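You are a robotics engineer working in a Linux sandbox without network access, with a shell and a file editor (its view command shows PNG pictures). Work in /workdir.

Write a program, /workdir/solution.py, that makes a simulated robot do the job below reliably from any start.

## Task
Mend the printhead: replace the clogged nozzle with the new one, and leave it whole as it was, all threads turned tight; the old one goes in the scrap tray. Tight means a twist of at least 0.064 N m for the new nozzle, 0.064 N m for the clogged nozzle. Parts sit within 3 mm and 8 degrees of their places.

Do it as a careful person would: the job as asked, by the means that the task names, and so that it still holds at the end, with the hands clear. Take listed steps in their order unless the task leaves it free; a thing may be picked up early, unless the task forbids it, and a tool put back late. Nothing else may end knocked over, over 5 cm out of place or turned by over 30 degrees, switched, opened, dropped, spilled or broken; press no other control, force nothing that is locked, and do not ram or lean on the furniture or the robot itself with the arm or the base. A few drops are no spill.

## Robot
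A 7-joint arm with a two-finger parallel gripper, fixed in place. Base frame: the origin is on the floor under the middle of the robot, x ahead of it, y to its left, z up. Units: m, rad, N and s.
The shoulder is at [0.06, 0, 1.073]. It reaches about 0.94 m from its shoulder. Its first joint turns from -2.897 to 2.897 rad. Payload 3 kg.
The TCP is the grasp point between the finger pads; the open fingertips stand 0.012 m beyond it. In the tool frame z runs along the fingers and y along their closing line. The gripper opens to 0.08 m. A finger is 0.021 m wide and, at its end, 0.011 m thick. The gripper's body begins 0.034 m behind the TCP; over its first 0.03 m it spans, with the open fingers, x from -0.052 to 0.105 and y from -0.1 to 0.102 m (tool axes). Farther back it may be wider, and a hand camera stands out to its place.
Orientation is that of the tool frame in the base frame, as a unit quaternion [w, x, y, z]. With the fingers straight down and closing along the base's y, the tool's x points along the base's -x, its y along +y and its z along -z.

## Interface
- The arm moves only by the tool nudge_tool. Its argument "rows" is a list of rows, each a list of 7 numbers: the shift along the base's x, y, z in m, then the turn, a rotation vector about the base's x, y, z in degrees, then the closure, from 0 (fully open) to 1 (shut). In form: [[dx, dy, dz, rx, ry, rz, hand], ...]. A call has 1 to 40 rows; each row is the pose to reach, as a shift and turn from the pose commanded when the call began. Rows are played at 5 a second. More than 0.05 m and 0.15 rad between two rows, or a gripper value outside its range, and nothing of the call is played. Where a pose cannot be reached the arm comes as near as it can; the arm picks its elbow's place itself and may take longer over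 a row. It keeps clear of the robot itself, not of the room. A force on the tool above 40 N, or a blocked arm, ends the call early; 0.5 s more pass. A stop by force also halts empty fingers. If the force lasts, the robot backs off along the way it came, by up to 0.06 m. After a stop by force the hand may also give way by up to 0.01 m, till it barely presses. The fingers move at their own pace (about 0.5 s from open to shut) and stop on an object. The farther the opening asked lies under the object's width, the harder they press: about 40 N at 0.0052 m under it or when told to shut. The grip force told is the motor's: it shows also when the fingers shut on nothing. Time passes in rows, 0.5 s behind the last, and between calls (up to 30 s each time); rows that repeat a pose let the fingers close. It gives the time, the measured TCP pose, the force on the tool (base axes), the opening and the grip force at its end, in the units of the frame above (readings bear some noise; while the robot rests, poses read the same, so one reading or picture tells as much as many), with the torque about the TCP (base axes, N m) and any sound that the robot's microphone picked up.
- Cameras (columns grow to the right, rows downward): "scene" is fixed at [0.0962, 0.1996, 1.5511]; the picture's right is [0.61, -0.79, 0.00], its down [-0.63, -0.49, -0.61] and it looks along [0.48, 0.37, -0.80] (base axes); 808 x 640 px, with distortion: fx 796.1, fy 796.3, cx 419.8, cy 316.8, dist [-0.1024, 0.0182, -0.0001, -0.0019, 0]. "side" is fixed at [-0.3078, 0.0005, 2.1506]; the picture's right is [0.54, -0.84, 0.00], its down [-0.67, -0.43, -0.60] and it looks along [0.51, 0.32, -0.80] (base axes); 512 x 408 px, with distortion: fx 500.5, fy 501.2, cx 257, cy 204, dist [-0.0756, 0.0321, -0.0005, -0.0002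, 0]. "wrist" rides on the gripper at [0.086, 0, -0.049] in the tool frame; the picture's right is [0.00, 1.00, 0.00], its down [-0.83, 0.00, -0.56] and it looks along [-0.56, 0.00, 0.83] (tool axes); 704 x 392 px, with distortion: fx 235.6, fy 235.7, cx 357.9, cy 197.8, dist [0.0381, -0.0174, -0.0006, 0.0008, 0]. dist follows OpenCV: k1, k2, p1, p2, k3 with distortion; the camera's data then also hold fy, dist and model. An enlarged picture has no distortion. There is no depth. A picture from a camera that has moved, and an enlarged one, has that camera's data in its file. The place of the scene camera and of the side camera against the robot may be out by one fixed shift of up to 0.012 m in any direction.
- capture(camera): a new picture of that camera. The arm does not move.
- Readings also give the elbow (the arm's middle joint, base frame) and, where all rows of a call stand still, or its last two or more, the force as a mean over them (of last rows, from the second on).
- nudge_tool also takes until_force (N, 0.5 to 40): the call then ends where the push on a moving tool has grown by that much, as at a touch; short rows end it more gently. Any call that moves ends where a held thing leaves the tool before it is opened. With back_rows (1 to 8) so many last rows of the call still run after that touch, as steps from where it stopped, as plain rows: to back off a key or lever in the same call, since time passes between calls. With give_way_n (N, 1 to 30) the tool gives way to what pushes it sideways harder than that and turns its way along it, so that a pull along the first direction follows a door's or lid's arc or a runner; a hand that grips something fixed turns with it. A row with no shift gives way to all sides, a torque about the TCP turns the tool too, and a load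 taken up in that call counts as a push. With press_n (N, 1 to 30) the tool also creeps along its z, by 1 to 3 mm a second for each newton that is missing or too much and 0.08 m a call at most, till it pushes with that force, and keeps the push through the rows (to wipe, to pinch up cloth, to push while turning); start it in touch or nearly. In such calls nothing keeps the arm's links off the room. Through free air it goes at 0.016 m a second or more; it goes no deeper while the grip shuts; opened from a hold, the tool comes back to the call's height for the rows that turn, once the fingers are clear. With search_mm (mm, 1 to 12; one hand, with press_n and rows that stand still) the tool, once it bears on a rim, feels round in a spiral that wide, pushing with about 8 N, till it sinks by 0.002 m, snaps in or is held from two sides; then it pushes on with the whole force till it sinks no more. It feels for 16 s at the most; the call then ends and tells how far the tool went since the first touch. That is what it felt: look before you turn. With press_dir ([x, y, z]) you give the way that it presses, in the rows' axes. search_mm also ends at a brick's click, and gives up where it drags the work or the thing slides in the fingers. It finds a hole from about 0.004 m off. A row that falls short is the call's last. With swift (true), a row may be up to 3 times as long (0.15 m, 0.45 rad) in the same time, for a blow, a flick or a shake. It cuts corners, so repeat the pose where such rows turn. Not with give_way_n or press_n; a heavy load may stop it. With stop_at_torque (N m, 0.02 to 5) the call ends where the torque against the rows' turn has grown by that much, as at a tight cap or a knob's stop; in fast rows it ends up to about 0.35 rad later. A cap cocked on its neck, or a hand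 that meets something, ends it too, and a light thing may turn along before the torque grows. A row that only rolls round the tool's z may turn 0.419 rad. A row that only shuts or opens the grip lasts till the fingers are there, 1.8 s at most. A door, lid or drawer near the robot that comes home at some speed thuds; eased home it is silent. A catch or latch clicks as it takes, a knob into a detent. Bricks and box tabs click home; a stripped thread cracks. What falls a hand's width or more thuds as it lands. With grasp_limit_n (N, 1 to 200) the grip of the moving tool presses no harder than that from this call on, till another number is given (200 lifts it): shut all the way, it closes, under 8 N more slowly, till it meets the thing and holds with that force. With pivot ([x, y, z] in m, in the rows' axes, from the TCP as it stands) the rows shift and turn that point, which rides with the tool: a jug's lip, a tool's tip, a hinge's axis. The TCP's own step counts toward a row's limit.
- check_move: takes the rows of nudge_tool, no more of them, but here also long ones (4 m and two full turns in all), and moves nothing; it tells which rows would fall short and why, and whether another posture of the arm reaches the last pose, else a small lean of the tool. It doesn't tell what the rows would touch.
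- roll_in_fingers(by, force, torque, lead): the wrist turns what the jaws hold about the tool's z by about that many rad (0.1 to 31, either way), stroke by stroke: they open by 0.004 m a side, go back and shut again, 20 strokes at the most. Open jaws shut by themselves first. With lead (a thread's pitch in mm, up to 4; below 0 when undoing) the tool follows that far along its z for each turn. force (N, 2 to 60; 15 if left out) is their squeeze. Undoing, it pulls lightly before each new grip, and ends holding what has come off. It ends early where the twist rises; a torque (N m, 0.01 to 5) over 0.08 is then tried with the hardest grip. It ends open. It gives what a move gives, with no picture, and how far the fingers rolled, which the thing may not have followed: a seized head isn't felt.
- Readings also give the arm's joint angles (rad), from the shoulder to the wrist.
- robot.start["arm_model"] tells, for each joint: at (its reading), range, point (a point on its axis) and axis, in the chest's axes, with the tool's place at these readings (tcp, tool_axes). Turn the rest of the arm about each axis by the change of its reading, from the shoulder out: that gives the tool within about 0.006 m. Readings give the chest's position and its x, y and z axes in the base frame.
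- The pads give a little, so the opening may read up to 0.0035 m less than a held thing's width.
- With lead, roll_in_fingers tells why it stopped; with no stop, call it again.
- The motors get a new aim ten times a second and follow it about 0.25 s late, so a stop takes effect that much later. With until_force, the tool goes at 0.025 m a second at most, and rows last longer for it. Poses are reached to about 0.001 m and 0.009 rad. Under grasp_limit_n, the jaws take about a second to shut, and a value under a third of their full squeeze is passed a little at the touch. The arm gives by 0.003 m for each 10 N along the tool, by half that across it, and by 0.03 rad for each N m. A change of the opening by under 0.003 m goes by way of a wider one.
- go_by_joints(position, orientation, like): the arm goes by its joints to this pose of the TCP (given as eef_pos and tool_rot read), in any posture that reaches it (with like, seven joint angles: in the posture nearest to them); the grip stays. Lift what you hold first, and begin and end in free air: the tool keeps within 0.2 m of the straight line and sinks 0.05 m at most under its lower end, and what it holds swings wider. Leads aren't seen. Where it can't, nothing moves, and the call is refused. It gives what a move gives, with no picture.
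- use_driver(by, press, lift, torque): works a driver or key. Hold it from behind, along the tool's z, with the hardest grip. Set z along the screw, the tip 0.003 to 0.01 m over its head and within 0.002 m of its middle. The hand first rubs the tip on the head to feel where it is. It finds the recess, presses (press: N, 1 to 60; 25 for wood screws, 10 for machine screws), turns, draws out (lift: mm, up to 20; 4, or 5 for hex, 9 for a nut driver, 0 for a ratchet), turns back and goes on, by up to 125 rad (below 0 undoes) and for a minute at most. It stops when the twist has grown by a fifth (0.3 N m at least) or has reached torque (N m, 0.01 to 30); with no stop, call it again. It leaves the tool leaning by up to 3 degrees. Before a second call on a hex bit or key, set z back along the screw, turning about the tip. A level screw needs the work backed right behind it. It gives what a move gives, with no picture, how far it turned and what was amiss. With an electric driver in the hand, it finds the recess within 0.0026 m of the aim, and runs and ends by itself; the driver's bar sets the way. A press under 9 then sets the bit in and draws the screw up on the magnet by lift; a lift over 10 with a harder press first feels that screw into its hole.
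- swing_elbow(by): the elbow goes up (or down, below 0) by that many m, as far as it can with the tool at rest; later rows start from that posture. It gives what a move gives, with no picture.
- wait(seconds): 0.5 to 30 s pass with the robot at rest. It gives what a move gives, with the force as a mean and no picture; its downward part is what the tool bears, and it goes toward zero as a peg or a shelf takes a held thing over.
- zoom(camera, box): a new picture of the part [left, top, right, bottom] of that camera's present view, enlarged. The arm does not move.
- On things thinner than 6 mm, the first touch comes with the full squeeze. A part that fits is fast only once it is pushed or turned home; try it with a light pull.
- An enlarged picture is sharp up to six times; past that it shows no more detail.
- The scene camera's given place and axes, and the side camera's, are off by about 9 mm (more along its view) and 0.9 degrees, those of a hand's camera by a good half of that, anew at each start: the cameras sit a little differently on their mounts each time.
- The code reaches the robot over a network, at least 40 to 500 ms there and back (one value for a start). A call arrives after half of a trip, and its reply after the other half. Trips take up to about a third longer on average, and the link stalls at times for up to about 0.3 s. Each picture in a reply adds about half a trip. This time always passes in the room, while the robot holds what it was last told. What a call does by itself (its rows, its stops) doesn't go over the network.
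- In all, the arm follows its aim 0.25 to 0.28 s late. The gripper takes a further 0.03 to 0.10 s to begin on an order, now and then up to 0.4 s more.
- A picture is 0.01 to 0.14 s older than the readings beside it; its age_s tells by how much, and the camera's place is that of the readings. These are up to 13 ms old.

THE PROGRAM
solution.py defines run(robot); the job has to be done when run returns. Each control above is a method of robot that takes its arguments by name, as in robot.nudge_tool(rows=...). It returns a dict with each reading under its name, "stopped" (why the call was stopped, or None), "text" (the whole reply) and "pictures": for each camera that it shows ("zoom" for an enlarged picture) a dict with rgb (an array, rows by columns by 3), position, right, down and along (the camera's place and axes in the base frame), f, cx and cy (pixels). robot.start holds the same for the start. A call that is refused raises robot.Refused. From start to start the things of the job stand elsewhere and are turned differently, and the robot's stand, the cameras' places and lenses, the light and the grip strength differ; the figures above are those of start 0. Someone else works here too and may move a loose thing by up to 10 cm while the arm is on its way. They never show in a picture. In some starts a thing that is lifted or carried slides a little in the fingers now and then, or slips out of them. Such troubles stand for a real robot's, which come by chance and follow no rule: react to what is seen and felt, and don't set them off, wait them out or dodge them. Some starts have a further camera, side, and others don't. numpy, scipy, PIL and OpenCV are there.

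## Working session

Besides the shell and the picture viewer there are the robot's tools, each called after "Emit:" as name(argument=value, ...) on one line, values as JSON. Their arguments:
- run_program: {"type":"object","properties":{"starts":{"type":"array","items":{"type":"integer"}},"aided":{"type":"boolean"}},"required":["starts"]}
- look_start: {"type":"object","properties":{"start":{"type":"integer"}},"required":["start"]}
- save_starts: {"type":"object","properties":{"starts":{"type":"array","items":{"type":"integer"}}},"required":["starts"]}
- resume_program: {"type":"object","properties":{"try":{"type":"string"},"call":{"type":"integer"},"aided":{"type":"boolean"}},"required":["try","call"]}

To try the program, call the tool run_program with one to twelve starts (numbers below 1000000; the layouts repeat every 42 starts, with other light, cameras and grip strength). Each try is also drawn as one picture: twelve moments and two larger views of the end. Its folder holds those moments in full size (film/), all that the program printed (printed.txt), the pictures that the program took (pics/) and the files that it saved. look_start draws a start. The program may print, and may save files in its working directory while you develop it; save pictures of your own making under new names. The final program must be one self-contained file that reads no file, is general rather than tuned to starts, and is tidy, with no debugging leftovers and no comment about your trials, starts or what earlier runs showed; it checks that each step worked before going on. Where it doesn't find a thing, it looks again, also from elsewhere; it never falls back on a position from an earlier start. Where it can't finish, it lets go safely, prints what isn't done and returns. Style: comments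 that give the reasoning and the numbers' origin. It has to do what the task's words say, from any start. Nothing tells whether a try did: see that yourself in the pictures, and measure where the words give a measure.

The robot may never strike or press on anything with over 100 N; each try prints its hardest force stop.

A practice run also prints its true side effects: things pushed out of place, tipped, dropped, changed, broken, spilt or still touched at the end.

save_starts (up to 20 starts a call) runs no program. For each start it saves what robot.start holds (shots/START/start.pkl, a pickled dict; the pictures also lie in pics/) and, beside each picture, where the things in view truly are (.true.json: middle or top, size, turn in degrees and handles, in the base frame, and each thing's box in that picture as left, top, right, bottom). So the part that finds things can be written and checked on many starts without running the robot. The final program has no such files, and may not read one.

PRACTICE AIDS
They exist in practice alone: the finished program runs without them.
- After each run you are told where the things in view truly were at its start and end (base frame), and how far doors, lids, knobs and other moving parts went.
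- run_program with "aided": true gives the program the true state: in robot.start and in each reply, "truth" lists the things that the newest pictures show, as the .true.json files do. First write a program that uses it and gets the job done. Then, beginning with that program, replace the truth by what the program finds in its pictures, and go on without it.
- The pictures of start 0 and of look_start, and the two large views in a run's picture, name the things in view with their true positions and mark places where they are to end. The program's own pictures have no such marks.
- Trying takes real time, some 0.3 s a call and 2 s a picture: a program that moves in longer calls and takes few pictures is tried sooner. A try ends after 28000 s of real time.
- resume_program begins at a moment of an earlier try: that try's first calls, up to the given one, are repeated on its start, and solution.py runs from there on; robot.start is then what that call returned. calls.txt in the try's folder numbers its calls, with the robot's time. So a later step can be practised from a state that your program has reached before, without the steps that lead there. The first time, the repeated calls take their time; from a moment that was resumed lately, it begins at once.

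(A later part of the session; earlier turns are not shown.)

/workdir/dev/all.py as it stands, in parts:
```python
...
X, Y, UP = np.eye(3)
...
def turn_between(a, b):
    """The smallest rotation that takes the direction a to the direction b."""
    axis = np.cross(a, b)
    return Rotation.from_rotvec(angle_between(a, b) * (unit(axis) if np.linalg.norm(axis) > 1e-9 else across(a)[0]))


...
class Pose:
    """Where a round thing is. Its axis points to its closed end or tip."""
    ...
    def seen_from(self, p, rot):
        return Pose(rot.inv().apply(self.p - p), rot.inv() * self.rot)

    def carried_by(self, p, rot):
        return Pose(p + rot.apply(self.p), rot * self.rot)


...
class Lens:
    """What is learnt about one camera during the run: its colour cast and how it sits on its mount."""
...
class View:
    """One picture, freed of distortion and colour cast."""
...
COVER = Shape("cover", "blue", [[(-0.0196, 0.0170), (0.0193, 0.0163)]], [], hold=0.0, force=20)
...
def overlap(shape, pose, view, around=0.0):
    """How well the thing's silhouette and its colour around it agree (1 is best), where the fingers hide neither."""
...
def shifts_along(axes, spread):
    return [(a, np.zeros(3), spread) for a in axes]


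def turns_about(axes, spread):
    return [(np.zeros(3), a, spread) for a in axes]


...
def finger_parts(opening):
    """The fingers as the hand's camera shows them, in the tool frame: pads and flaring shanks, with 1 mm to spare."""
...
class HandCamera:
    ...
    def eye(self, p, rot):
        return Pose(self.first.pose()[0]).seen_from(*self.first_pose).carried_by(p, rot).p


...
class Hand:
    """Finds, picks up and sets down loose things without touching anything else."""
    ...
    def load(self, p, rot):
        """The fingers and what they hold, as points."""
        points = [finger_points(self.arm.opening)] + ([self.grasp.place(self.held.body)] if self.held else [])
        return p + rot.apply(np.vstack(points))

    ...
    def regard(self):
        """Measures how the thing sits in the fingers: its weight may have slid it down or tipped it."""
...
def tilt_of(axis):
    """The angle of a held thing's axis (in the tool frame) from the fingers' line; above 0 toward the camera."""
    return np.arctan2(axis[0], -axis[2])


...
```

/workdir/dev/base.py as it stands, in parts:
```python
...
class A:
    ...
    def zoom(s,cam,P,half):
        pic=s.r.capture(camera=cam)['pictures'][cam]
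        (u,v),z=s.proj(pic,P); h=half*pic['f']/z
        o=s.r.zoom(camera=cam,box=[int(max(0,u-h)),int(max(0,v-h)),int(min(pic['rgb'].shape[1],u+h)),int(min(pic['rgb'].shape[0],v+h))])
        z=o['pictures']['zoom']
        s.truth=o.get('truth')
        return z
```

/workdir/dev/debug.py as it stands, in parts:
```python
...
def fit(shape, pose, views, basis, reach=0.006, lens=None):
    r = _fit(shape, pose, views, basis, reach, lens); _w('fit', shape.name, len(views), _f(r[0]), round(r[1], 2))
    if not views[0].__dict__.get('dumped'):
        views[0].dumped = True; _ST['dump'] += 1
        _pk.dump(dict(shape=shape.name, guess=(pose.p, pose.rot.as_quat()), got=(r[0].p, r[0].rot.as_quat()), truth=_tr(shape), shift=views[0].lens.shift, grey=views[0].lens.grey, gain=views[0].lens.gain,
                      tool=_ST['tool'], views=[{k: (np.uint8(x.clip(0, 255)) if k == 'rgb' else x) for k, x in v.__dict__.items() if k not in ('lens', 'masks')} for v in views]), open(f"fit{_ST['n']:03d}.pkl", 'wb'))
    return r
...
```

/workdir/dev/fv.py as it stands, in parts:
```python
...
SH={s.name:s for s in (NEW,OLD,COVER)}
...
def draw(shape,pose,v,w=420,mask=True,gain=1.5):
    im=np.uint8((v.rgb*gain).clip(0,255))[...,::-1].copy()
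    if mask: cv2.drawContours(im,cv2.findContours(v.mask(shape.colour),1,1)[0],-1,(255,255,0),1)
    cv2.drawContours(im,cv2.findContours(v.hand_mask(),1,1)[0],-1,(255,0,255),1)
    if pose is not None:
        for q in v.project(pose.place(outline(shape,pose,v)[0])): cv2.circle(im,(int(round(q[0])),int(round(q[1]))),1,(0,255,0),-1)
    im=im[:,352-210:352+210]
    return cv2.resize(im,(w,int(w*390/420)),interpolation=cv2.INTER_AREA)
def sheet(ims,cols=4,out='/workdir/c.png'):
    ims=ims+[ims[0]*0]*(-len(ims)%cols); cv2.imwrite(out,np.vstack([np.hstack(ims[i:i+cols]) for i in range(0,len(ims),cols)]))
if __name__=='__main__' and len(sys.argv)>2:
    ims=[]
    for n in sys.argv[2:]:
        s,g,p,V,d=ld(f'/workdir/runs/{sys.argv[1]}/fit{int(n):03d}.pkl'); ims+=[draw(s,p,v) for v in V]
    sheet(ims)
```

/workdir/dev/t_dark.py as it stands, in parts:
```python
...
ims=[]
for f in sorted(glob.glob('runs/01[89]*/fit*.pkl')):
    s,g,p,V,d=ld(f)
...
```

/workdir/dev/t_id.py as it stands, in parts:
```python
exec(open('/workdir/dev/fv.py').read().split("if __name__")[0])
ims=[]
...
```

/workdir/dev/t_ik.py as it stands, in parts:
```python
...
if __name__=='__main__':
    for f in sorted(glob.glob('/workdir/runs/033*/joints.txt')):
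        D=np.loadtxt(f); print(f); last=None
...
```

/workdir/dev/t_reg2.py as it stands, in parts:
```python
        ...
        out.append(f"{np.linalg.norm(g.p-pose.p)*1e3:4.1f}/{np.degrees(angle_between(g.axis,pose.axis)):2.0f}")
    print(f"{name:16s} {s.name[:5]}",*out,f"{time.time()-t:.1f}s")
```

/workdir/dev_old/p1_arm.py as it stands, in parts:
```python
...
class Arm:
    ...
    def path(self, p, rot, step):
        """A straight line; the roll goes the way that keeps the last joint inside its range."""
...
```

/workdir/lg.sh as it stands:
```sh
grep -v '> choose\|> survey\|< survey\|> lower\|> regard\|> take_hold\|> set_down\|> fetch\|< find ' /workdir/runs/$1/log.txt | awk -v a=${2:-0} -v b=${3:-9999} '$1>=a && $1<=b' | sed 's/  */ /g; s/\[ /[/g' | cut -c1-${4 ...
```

View /workdir/c.png

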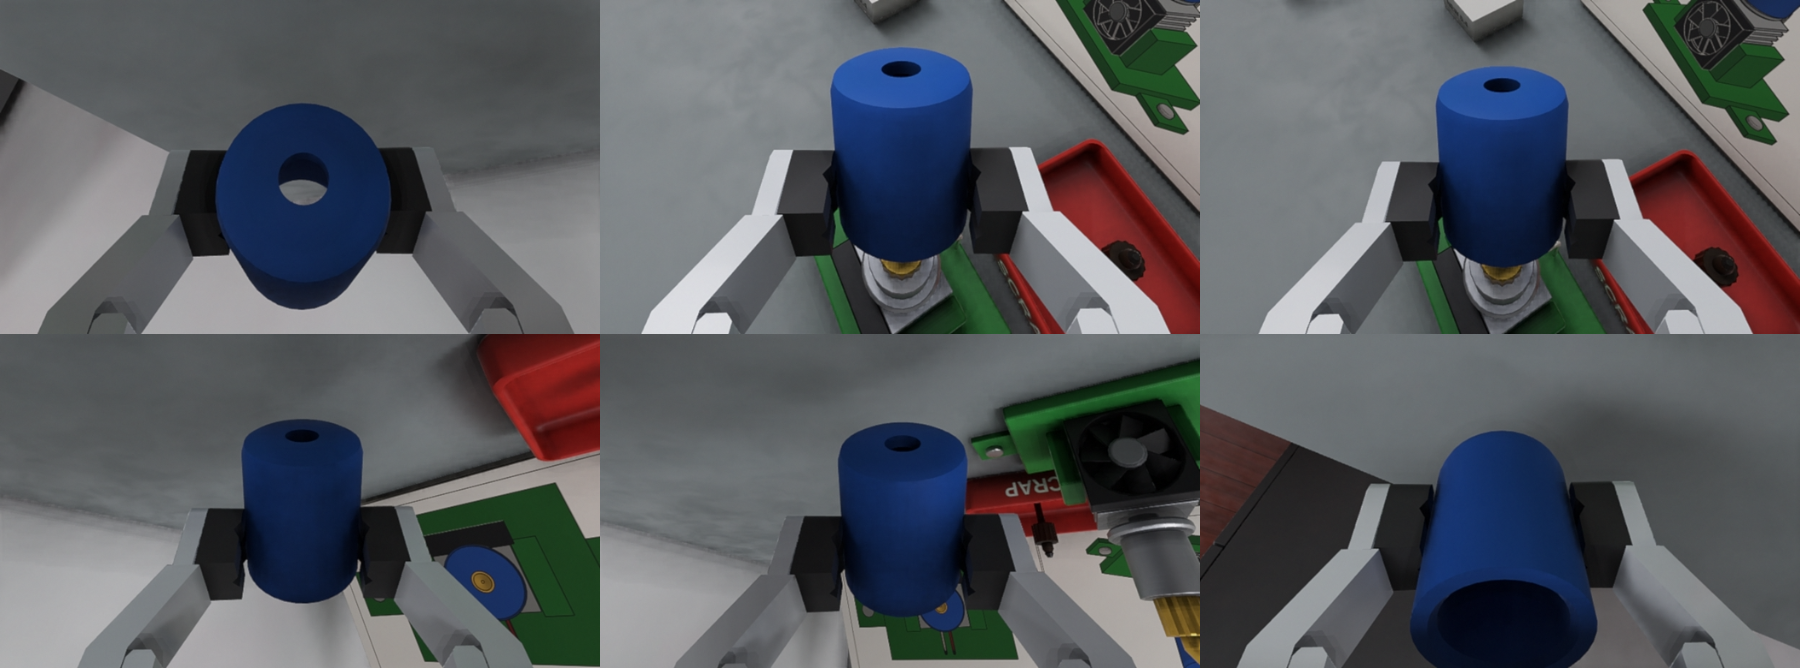

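```bash
cd /workdir; cat > dev/t_reg3.py <<'E'
exec(open('/workdir/dev/fv.py').read().split("if __name__")[0])
import glob,re,os,json
from PIL import Image
def arr(s): return np.array(s.split(),float)
def cases(pat=('038*','039*','04*')):
    for run in sorted(sum((glob.glob('/workdir/runs/'+p) for p in pat),[])):
        if not os.path.exists(run+'/log.txt'): continue
        zooms=[int(l.split()[0]) for l in open(run+'/calls.txt') if l.split()[-1]=='zoom']
        pics=sorted(glob.glob(run+'/pics/*zoom.png'))
        if len(pics)!=len(zooms): continue
        J={int(l.split()[0]):arr(l)[2:9] for l in open(run+'/joints.txt')}
        d=pickle.load(open(sorted(glob.glob(run+'/fit*.pkl'))[0],'rb')); lens=Lens(); lens.shift,lens.grey,lens.gain=d['shift'],d['grey'],d['gain']
        w=json.load(open(run+'/pics/000_wrist.json'))
        grasp=None; reg=False
        for l in open(run+'/log.txt'):
            m=re.search(r'> (?:pick|lift_off) (cover|new nozzle|clogged nozzle)',l)
            if m: s=SH[m[1]]
            m=re.search(r' op ([0-9.]+)',l)
            if m: op=float(m[1])
            if '> regard' in l: reg=True
            m=re.search(r'grasp P\(\[(.*?)\] ax\[(.*?)\].*\) \(?(?:\[(.*?)\], .tilt., (\d+)|None)',l)
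            if m:
                n=int(l.split()[0]); g=Pose(arr(m[1])/1e3,turn_between(UP,arr(m[2])))
                if reg and n in zooms:
                    t=J[max(k for k in J if k<n)]; p=t[:3]; rot=Rotation.from_quat([*t[4:7],t[3]])
                    f=pics[zooms.index(n)]; pic=json.load(open(f[:-3]+'json')); pic['rgb']=np.array(Image.open(f).convert('RGB'))
                    v=View(pic,lens,[p+rot.apply(q) for q in finger_parts(op)])
                    tr=(arr(m[3].replace(',',' ')),int(m[4])) if m[3] else None
                    yield os.path.basename(run)[4:]+':'+str(n),s,grasp.carried_by(p,rot),(p,rot),v,tr
                if not reg: grasp=g
                reg=False
def err(s,pose,tr):
    c=pose.p+pose.axis*(0 if s is COVER else -0.0057)
    return np.linalg.norm(c-tr[0])*1e3, np.degrees(np.arccos(pose.axis[2]))-tr[1]
class A: pass
def reg(s,pose,tool,view):
    h=Hand.__new__(Hand); h.arm=A(); h.arm.p,h.arm.rot=h.arm.pose=tool; h.held=s; h.grasp=pose.seen_from(*tool)
    h.camera=A(); h.camera.close_up=lambda *a:view
    h.regard(); return h.grasp.carried_by(*tool)
if __name__=='__main__':
    for name,s,pose,tool,v,tr in cases():
        t=time.time(); g=reg(s,pose,tool,v)
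        print(f"{name:14s} {s.name[:5]} tilt {np.degrees(tilt_of(pose.seen_from(*tool).axis)):4.0f} o0 {overlap(s,pose,v,0.02):.2f} err %4.1f %3.0f"%err(s,pose,tr),f"-> o {overlap(s,g,v,0.02):.2f} err %4.1f %3.0f"%err(s,g,tr),f"{time.time()-t:.1f}s")
E
python3 dev/t_reg3.py
```

```text
start131:34    cover tilt    0 o0 0.95 err  0.9   0 -> o 0.95 err  0.9   0 0.1s
start131:37    cover tilt    0 o0 0.96 err  1.1   0 -> o 0.96 err  1.1   0 0.1s
start131:57    clogg tilt   -1 o0 0.53 err  1.7  -1 -> o 0.53 err  1.7  -1 0.1s
start131:60    clogg tilt   -1 o0 0.83 err  1.7   1 -> o 0.83 err  1.7   1 0.1s
start131:112   new n tilt  100 o0 0.93 err  1.0   0 -> o 0.93 err  1.0   0 0.1s
start131:115   new n tilt  100 o0 0.94 err  0.9   1 -> o 0.94 err  0.9   1 0.1s
start131:149   new n tilt   70 o0 0.93 err  0.6  -0 -> o 0.93 err  0.6  -0 0.1s
start131:152   new n tilt   70 o0 0.55 err  0.7  -1 -> o 0.55 err  0.7  -1 0.1s
start131:232   cover tilt  -10 o0 0.93 err  2.6   0 -> o 0.93 err  2.6   0 0.1s
start131:235   cover tilt  -10 o0 0.54 err 15.1  -9 -> o 0.95 err  1.9  -9 0.1s
start173:32    cover tilt   -0 o0 0.98 err  0.9   0 -> o 0.98 err  0.9   0 0.1s
start173:35    cover tilt   -0 o0 0.98 err  1.1  -0 -> o 0.98 err  1.1  -0 0.1s
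start173:55    clogg tilt    0 o0 0.45 err  1.7  -1 -> o 0.51 err  2.5  -1 0.1s
start173:59    clogg tilt    0 o0 0.76 err  1.7   1 -> o 0.76 err  1.7   1 0.1s
start173:108   new n tilt   75 o0 0.91 err  1.0   0 -> o 0.91 err  1.0   0 0.1s
start173:111   new n tilt   75 o0 0.77 err  2.2   0 -> o 0.87 err  4.7   0 0.1s
start173:161   cover tilt    0 o0 0.98 err  0.7   0 -> o 0.98 err  0.7   0 0.1s
start173:164   cover tilt    0 o0 0.99 err  0.5   0 -> o 0.99 err  0.5   0 0.1s
start102:33    cover tilt    0 o0 0.97 err  1.0   0 -> o 0.97 err  1.0   0 0.1s
start102:71    clogg tilt   -0 o0 0.49 err  0.5  -1 -> o 0.49 err  0.5  -1 0.1s
start102:74    clogg tilt   -0 o0 0.75 err  2.3   1 -> o 0.75 err  2.3   1 0.1s
start102:124   new n tilt    0 o0 0.95 err  0.3   0 -> o 0.95 err  0.3   0 0.1s
start102:127   new n tilt    0 o0 0.88 err  0.1   0 -> o 0.88 err  0.1   0 0.1s
start102:182   cover tilt   74 o0 0.90 err  0.7  -1 -> o 0.90 err  0.7  -1 0.1s
start102:185   cover tilt   74 o0 0.52 err 16.3 -34 -> o 0.59 err 18.1 -34 0.1s
start102:194   cover tilt   74 o0 0.53 err 16.5 -35 -> o 0.60 err 18.3 -35 0.1s
start102:203   cover tilt   74 o0 0.50 err 17.7 -36 -> o 0.92 err  4.0 -21 0.1s
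start102:208   cover tilt   74 o0 0.54 err 16.6 -34 -> o 0.95 err  3.0 -20 0.1s
start102:213   cover tilt   74 o0 0.53 err 16.7 -34 -> o 0.94 err  2.9 -20 0.1s
start102:218   cover tilt   74 o0 0.55 err 16.7 -34 -> o 0.94 err  2.9 -20 0.1s
start102:223   cover tilt   74 o0 0.57 err 15.8 -32 -> o 0.92 err  1.9  -4 0.1s
start102:228   cover tilt   74 o0 0.58 err 16.5 -31 -> o 0.92 err  2.7  -3 0.1s
start102:266   cover tilt -170 o0 0.96 err  1.0  -1 -> o 0.96 err  1.0  -1 0.1s
start102:270   cover tilt -170 o0 0.94 err  0.6  -0 -> o 0.94 err  0.6  -0 0.1s
start102:304   cover tilt -140 o0 0.90 err  0.9  -0 -> o 0.90 err  0.9  -0 0.1s
start102:307   cover tilt -140 o0 0.92 err  0.3   1 -> o 0.92 err  0.3   1 0.1s
start102:338   cover tilt  -50 o0 0.97 err  1.1  -0 -> o 0.97 err  1.1  -0 0.1s
start102:341   cover tilt  -50 o0 0.97 err  0.8  -0 -> o 0.97 err  0.8  -0 0.1s
start102:375   cover tilt   75 o0 0.93 err  0.6  -0 -> o 0.93 err  0.6  -0 0.1s
start102:378   cover tilt   75 o0 0.89 err  0.7   0 -> o 0.89 err  0.7   0 0.1s
start109:34    cover tilt   -0 o0 0.95 err  1.4   0 -> o 0.95 err  1.4   0 0.1s
start109:37    cover tilt    0 o0 0.96 err  0.9  -0 -> o 0.96 err  0.9  -0 0.1s
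start109:57    clogg tilt    0 o0 0.45 err  1.6  -1 -> o 0.45 err  1.6  -1 0.1s
start109:60    clogg tilt    0 o0 0.83 err  1.1  -1 -> o 0.83 err  1.1  -1 0.1s
start109:112   new n tilt  -20 o0 0.88 err  0.5  -1 -> o 0.88 err  0.5  -1 0.1s
start109:115   new n tilt  -20 o0 0.85 err  0.4  -1 -> o 0.85 err  0.4  -1 0.1s
start109:171   cover tilt    0 o0 0.96 err  0.4   0 -> o 0.96 err  0.4   0 0.1s
start109:174   cover tilt    0 o0 0.91 err  0.3   0 -> o 0.91 err  0.3   0 0.1s
start84:34     cover tilt    0 o0 0.93 err  0.9   0 -> o 0.93 err  0.9   0 0.1s
start84:37     cover tilt    0 o0 0.97 err  0.6   0 -> o 0.97 err  0.6   0 0.1s
start84:57     clogg tilt   -0 o0 0.32 err  0.9  -1 -> o 0.32 err  0.9  -1 0.1s
start84:60     clogg tilt   -0 o0 0.79 err  1.2   0 -> o 0.79 err  1.2   0 0.1s
start84:110    new n tilt   -0 o0 0.90 err  0.5  -1 -> o 0.90 err  0.5  -1 0.1s
start84:113    new n tilt   -0 o0 0.89 err  0.8  -1 -> o 0.89 err  0.8  -1 0.1s
start84:169    cover tilt   -0 o0 0.98 err  0.1   0 -> o 0.98 err  0.1   0 0.1s
start84:172    cover tilt   -0 o0 0.97 err  1.1   0 -> o 0.97 err  1.1   0 0.1s
start99:34     cover tilt    0 o0 0.93 err  0.7   0 -> o 0.93 err  0.7   0 0.1s
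start99:37     cover tilt    0 o0 0.94 err  0.5   0 -> o 0.94 err  0.5   0 0.1s
start99:55     clogg tilt   -0 o0 0.39 err  1.0   0 -> o 0.39 err  1.0   0 0.1s
start99:59     clogg tilt   -0 o0 0.85 err  1.0   0 -> o 0.85 err  1.0   0 0.1s
start99:111    new n tilt  -10 o0 0.95 err  0.9   0 -> o 0.95 err  0.9   0 0.1s
start99:114    new n tilt  -10 o0 0.84 err  0.9   0 -> o 0.84 err  0.9   0 0.1s
start99:167    cover tilt    0 o0 0.95 err  0.8   0 -> o 0.95 err  0.8   0 0.1s
start99:170    cover tilt    0 o0 0.89 err  0.2   0 -> o 0.89 err  0.2   0 0.1s
```

```bash
cd /workdir; cat > dev/t_reg4.py <<'E'
__name__='x'
exec(open('/workdir/dev/t_reg3.py').read())
want='start131:235 start173:111 start102:185 start102:194 start102:203 start102:213 start102:228 start131:152 start102:378 start102:182 start109:174 start109:115'.split()
for name,s,pose,tool,v,tr in cases():
    if name not in want: continue
    x,y,z=tool[1].apply(np.eye(3))
    print(name,s.name)
    for tip in np.arange(-4,5)*0.25:
        best=max(((overlap(s,Pose(pose.p+a*x+b*z,Rotation.from_rotvec(tip*y)*pose.rot),v,0.02),a,b) for a in np.arange(-10,11)*0.002 for b in np.arange(-5,12)*0.002))
        g=Pose(pose.p+best[1]*x+best[2]*z,Rotation.from_rotvec(tip*y)*pose.rot)
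        f,sh=fit(s,g,[v],shifts_along([x,z],0.004)+shifts_along([y],0.001)+turns_about([y],0.2),0.002)
        print(f"   tip {tip:5.2f} o {best[0]:.3f} dx {best[1]*1e3:3.0f} dz {best[2]*1e3:3.0f} err %4.1f %3.0f"%err(s,g,tr),f" fit share {sh:.2f} o {overlap(s,f,v,0.02):.3f} err %4.1f %3.0f"%err(s,f,tr))
E
python3 dev/t_reg4.py
```

```text
start131:152 new nozzle
   tip -1.00 o 0.579 dx -18 dz  10 err 17.4  57  fit share 0.22 o 0.564 err 18.0  48
   tip -0.75 o 0.584 dx -20 dz  12 err 21.1  42  fit share 0.30 o 0.633 err 21.9  30
   tip -0.50 o 0.591 dx -20 dz  12 err 22.0  28  fit share 0.30 o 0.632 err 21.7  29
   tip -0.25 o 0.607 dx -20 dz  12 err 22.7  14  fit share 0.39 o 0.640 err 24.7   4
   tip  0.00 o 0.637 dx -18 dz  10 err 20.4  -1  fit share 0.36 o 0.631 err 23.3   3
   tip  0.25 o 0.645 dx -12 dz   6 err 13.3  13  fit share 0.36 o 0.637 err 11.2  13
   tip  0.50 o 0.655 dx -20 dz  12 err 23.2  27  fit share 0.39 o 0.644 err 27.5  34
   tip  0.75 o 0.619 dx -20 dz  12 err 22.8  42  fit share 0.39 o 0.642 err 28.5  36
   tip  1.00 o 0.592 dx -20 dz  12 err 22.2  56  fit share 0.39 o 0.643 err 30.1  40
start131:235 cover
   tip -1.00 o 0.849 dx  16 dz   6 err 17.4  48  fit share 0.36 o 0.853 err 21.8  40
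   tip -0.75 o 0.920 dx  12 dz  10 err 12.0  34  fit share 0.73 o 0.977 err  0.6   2
   tip -0.50 o 0.967 dx   6 dz  14 err  5.0  19  fit share 0.73 o 0.978 err  0.6   2
   tip -0.25 o 0.971 dx   2 dz  16 err  1.3   5  fit share 0.74 o 0.978 err  0.6   2
   tip  0.00 o 0.968 dx  -2 dz  16 err  3.3  -9  fit share 0.72 o 0.978 err  0.7   1
   tip  0.25 o 0.919 dx   2 dz  12 err  3.2   6  fit share 0.74 o 0.978 err  0.6   2
   tip  0.50 o 0.913 dx   2 dz  14 err  1.4  20  fit share 0.31 o 0.889 err  2.7  30
   tip  0.75 o 0.913 dx   2 dz  16 err  1.3  34  fit share 0.29 o 0.902 err  0.6  32
   tip  1.00 o 0.906 dx  -2 dz  18 err  4.3  48  fit share 0.28 o 0.877 err  8.2  36
start173:111 new nozzle
   tip -1.00 o 0.829 dx  -4 dz   4 err  4.6  58  fit share 0.36 o 0.917 err  8.8  23
   tip -0.75 o 0.871 dx  -6 dz   6 err  5.9  43  fit share 0.41 o 0.927 err  8.5  17
   tip -0.50 o 0.911 dx  -8 dz   8 err  9.0  29  fit share 0.43 o 0.927 err  8.5  18
   tip -0.25 o 0.936 dx  -8 dz   8 err  9.7  15  fit share 0.41 o 0.924 err  7.6  12
   tip  0.00 o 0.921 dx   0 dz   2 err  0.9   0  fit share 0.43 o 0.926 err  2.7   0
   tip  0.25 o 0.911 dx   6 dz  -2 err  6.8  14  fit share 0.42 o 0.925 err  0.6   5
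   tip  0.50 o 0.921 dx   2 dz   2 err  4.0  28  fit share 0.38 o 0.914 err  4.6  30
   tip  0.75 o 0.916 dx  -4 dz   6 err  7.7  43  fit share 0.31 o 0.887 err  9.1  61
   tip  1.00 o 0.917 dx  -8 dz   8 err 11.0  57  fit share 0.29 o 0.894 err  9.9  63
start102:182 cover
   tip -1.00 o 0.860 dx -10 dz  14 err 17.1  56  fit share 0.24 o 0.856 err 22.0  50
   tip -0.75 o 0.849 dx -16 dz  16 err 22.6  42  fit share 0.32 o 0.853 err 25.3  33
   tip -0.50 o 0.862 dx -16 dz  14 err 21.3  27  fit share 0.30 o 0.856 err 24.4  31
   tip -0.25 o 0.892 dx -12 dz  10 err 15.7  13  fit share 0.50 o 0.941 err  1.0  -5
   tip  0.00 o 0.923 dx  -2 dz   2 err  2.9  -1  fit share 0.49 o 0.940 err  1.1  -5
   tip  0.25 o 0.918 dx   0 dz   4 err  3.6 -16  fit share 0.42 o 0.931 err  3.6 -18
   tip  0.50 o 0.918 dx   4 dz   6 err  6.6 -30  fit share 0.44 o 0.931 err  6.5 -28
   tip  0.75 o 0.879 dx  -6 dz  12 err 13.2 -44  fit share 0.33 o 0.887 err 13.3 -40
   tip  1.00 o 0.864 dx -16 dz  16 err 22.6 -59  fit share 0.32 o 0.866 err 21.6 -53
start102:185 cover
   tip -1.00 o 0.931 dx  10 dz  14 err  5.4  24  fit share 0.33 o 0.919 err  7.4  28
   tip -0.75 o 0.958 dx   6 dz  16 err  1.3   9  fit share 0.77 o 0.980 err  0.5  -6
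   tip -0.50 o 0.983 dx   4 dz  16 err  0.9  -5  fit share 0.77 o 0.980 err  0.5  -6
   tip -0.25 o 0.949 dx   6 dz  12 err  3.8 -19  fit share 0.77 o 0.981 err  0.5  -6
   tip  0.00 o 0.902 dx  12 dz   6 err 12.0 -34  fit share 0.43 o 0.870 err 19.0 -28
   tip  0.25 o 0.864 dx  16 dz   4 err 16.1 -20  fit share 0.37 o 0.858 err 19.6 -23
   tip  0.50 o 0.861 dx  20 dz   6 err 18.0  -6  fit share 0.37 o 0.849 err 20.7   1
   tip  0.75 o 0.896 dx  16 dz  10 err 12.5   9  fit share 0.27 o 0.895 err 11.6   9
   tip  1.00 o 0.912 dx  10 dz  14 err  5.4  23  fit share 0.26 o 0.908 err  6.1  17
start102:194 cover
   tip -1.00 o 0.941 dx  10 dz  14 err  5.6  22  fit share 0.32 o 0.930 err  7.2  28
   tip -0.75 o 0.968 dx   6 dz  16 err  1.3   8  fit share 0.71 o 0.983 err  0.7  -6
   tip -0.50 o 0.987 dx   4 dz  16 err  0.8  -6  fit share 0.71 o 0.983 err  0.8  -7
   tip -0.25 o 0.950 dx   6 dz  12 err  4.0 -21  fit share 0.70 o 0.982 err  0.8  -7
   tip  0.00 o 0.900 dx  12 dz   6 err 12.2 -35  fit share 0.41 o 0.871 err 19.5 -28
   tip  0.25 o 0.868 dx  16 dz   4 err 16.3 -21  fit share 0.38 o 0.863 err 19.5 -23
   tip  0.50 o 0.861 dx  20 dz   6 err 18.1  -6  fit share 0.37 o 0.861 err 20.0  -2
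   tip  0.75 o 0.902 dx  16 dz  10 err 12.7   8  fit share 0.27 o 0.898 err 12.4   8
   tip  1.00 o 0.917 dx  10 dz  14 err  5.6  22  fit share 0.27 o 0.916 err  5.2  17
start102:203 cover
   tip -1.00 o 0.916 dx   8 dz  16 err  3.9  22  fit share 0.33 o 0.892 err  7.8  28
   tip -0.75 o 0.950 dx   4 dz  18 err  0.9   7  fit share 0.76 o 0.960 err  1.3  -6
   tip -0.50 o 0.951 dx   2 dz  18 err  2.4  -7  fit share 0.74 o 0.959 err  1.3  -6
   tip -0.25 o 0.927 dx   4 dz  14 err  3.2 -21  fit share 0.74 o 0.959 err  1.4  -7
   tip  0.00 o 0.844 dx  10 dz   8 err 10.8 -36  fit share 0.39 o 0.782 err 21.5 -44
   tip  0.25 o 0.811 dx  16 dz   4 err 17.7 -50  fit share 0.37 o 0.786 err 20.9 -47
   tip  0.50 o 0.815 dx  16 dz   8 err 14.9 -64  fit share 0.33 o 0.806 err 19.7 -64
   tip  0.75 o 0.866 dx  12 dz  12 err  9.3 -79  fit share 0.28 o 0.881 err  8.7 -84
   tip  1.00 o 0.903 dx   6 dz  16 err  2.1 -93  fit share 0.27 o 0.893 err  5.5 -88
start102:213 cover
   tip -1.00 o 0.921 dx   8 dz  14 err  3.5  23  fit share 0.32 o 0.922 err  7.0  28
   tip -0.75 o 0.943 dx   6 dz  16 err  1.3   9  fit share 0.76 o 0.973 err  1.2  -6
   tip -0.50 o 0.948 dx   4 dz  16 err  1.5  -6  fit share 0.77 o 0.973 err  1.2  -6
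   tip -0.25 o 0.939 dx   6 dz  12 err  4.0 -20  fit share 0.77 o 0.972 err  1.3  -7
   tip  0.00 o 0.886 dx  12 dz   6 err 12.0 -34  fit share 0.42 o 0.864 err 19.7 -42
   tip  0.25 o 0.859 dx  14 dz   4 err 14.8 -49  fit share 0.37 o 0.858 err 19.4 -47
   tip  0.50 o 0.866 dx  18 dz   6 err 16.2 -63  fit share 0.37 o 0.856 err 19.5 -67
   tip  0.75 o 0.890 dx  16 dz  10 err 12.3 -77  fit share 0.26 o 0.901 err  9.7 -80
   tip  1.00 o 0.912 dx   8 dz  14 err  3.5 -92  fit share 0.27 o 0.909 err  5.9 -86
start102:228 cover
   tip -1.00 o 0.908 dx  10 dz  12 err  6.8  26  fit share 0.30 o 0.908 err  8.0  30
   tip -0.75 o 0.923 dx   4 dz  16 err  0.4  12  fit share 0.67 o 0.944 err  1.6  -5
   tip -0.50 o 0.939 dx   2 dz  16 err  2.4  -3  fit share 0.67 o 0.944 err  1.6  -6
   tip -0.25 o 0.912 dx   4 dz  12 err  3.9 -17  fit share 0.67 o 0.943 err  1.6  -6
   tip  0.00 o 0.876 dx  10 dz   6 err 11.3 -31  fit share 0.40 o 0.854 err 18.6 -37
   tip  0.25 o 0.852 dx  16 dz   2 err 18.1 -46  fit share 0.33 o 0.847 err 20.4 -42
   tip  0.50 o 0.854 dx  18 dz   6 err 16.8 -60  fit share 0.33 o 0.850 err 19.2 -61
   tip  0.75 o 0.877 dx  14 dz  10 err 11.2 -74  fit share 0.22 o 0.886 err 11.0 -76
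   tip  1.00 o 0.887 dx  10 dz  12 err  6.8 -89  fit share 0.24 o 0.890 err  7.2 -81
start102:378 cover
   tip -1.00 o 0.863 dx  -8 dz  12 err 14.4  57  fit share 0.48 o 0.890 err 19.9  26
   tip -0.75 o 0.862 dx -12 dz  14 err 18.5  43  fit share 0.48 o 0.890 err 20.0  26
   tip -0.50 o 0.874 dx -12 dz  12 err 17.1  29  fit share 0.62 o 0.946 err  1.0   1
   tip -0.25 o 0.901 dx -12 dz  10 err 15.8  14  fit share 0.62 o 0.946 err  1.1   1
   tip  0.00 o 0.916 dx   0 dz   2 err  1.7   0  fit share 0.62 o 0.946 err  1.1   1
   tip  0.25 o 0.900 dx   4 dz   2 err  3.8  14  fit share 0.38 o 0.912 err  4.7  17
   tip  0.50 o 0.896 dx   8 dz   4 err  8.3  29  fit share 0.38 o 0.906 err  8.0  28
   tip  0.75 o 0.875 dx  -4 dz  10 err 10.6  43  fit share 0.27 o 0.846 err  9.6  41
   tip  1.00 o 0.860 dx -12 dz  14 err 18.5  57  fit share 0.24 o 0.837 err 15.1  50
start109:115 new nozzle
   tip -1.00 o 0.747 dx   4 dz  -4 err  5.0  56  fit share 0.27 o 0.713 err  7.1  51
   tip -0.75 o 0.754 dx   0 dz  -2 err  4.6  42  fit share 0.24 o 0.720 err  5.1  42
   tip -0.50 o 0.790 dx  -4 dz   0 err  6.7  28  fit share 0.44 o 0.820 err  3.6  24
   tip -0.25 o 0.822 dx  -6 dz   2 err  7.6  13  fit share 0.47 o 0.827 err  3.8  21
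   tip  0.00 o 0.857 dx  -4 dz   2 err  4.3  -1  fit share 0.55 o 0.883 err  2.2   2
   tip  0.25 o 0.843 dx   2 dz   0 err  3.5  13  fit share 0.55 o 0.882 err  2.7   2
   tip  0.50 o 0.819 dx   2 dz  -2 err  5.8  28  fit share 0.47 o 0.836 err  9.7  27
   tip  0.75 o 0.779 dx   0 dz  -2 err  5.8  42  fit share 0.45 o 0.822 err 10.3  31
   tip  1.00 o 0.756 dx  -4 dz   0 err  4.2  56  fit share 0.35 o 0.761 err  3.1  36
start109:174 cover
   tip -1.00 o 0.820 dx  16 dz  -6 err 17.0  57  fit share 0.18 o 0.831 err 19.0  59
   tip -0.75 o 0.857 dx  12 dz  -2 err 12.2  43  fit share 0.16 o 0.867 err 13.9  40
   tip -0.50 o 0.894 dx   2 dz   2 err  3.1  29  fit share 0.34 o 0.920 err  1.5   4
   tip -0.25 o 0.912 dx  -2 dz   2 err  3.0  14  fit share 0.34 o 0.920 err  1.3   4
   tip  0.00 o 0.919 dx  -6 dz   4 err  7.3   0  fit share 0.32 o 0.930 err  1.9   1
   tip  0.25 o 0.902 dx   0 dz   0 err  0.3  14  fit share 0.34 o 0.922 err  1.2   3
   tip  0.50 o 0.887 dx   0 dz   2 err  2.3  29  fit share 0.32 o 0.930 err  1.9   0
   tip  0.75 o 0.860 dx   2 dz   2 err  3.1  43  fit share 0.16 o 0.832 err  5.1  49
   tip  1.00 o 0.863 dx  -2 dz   2 err  3.0  57  fit share 0.18 o 0.814 err 10.2  70
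```

```bash
cd /workdir; cat > /tmp/t5.py <<'E'
__name__='x'
exec(open('/workdir/dev/t_reg3.py').read())
want='start131:152 start173:111 start131:149 start109:115 start109:174 start84:57 start173:55 start99:114'.split()
sheet([draw(s,pose,v) for name,s,pose,tool,v,tr in cases() if name in want])
E
python3 /tmp/t5.py
```

```text
(no output)
```

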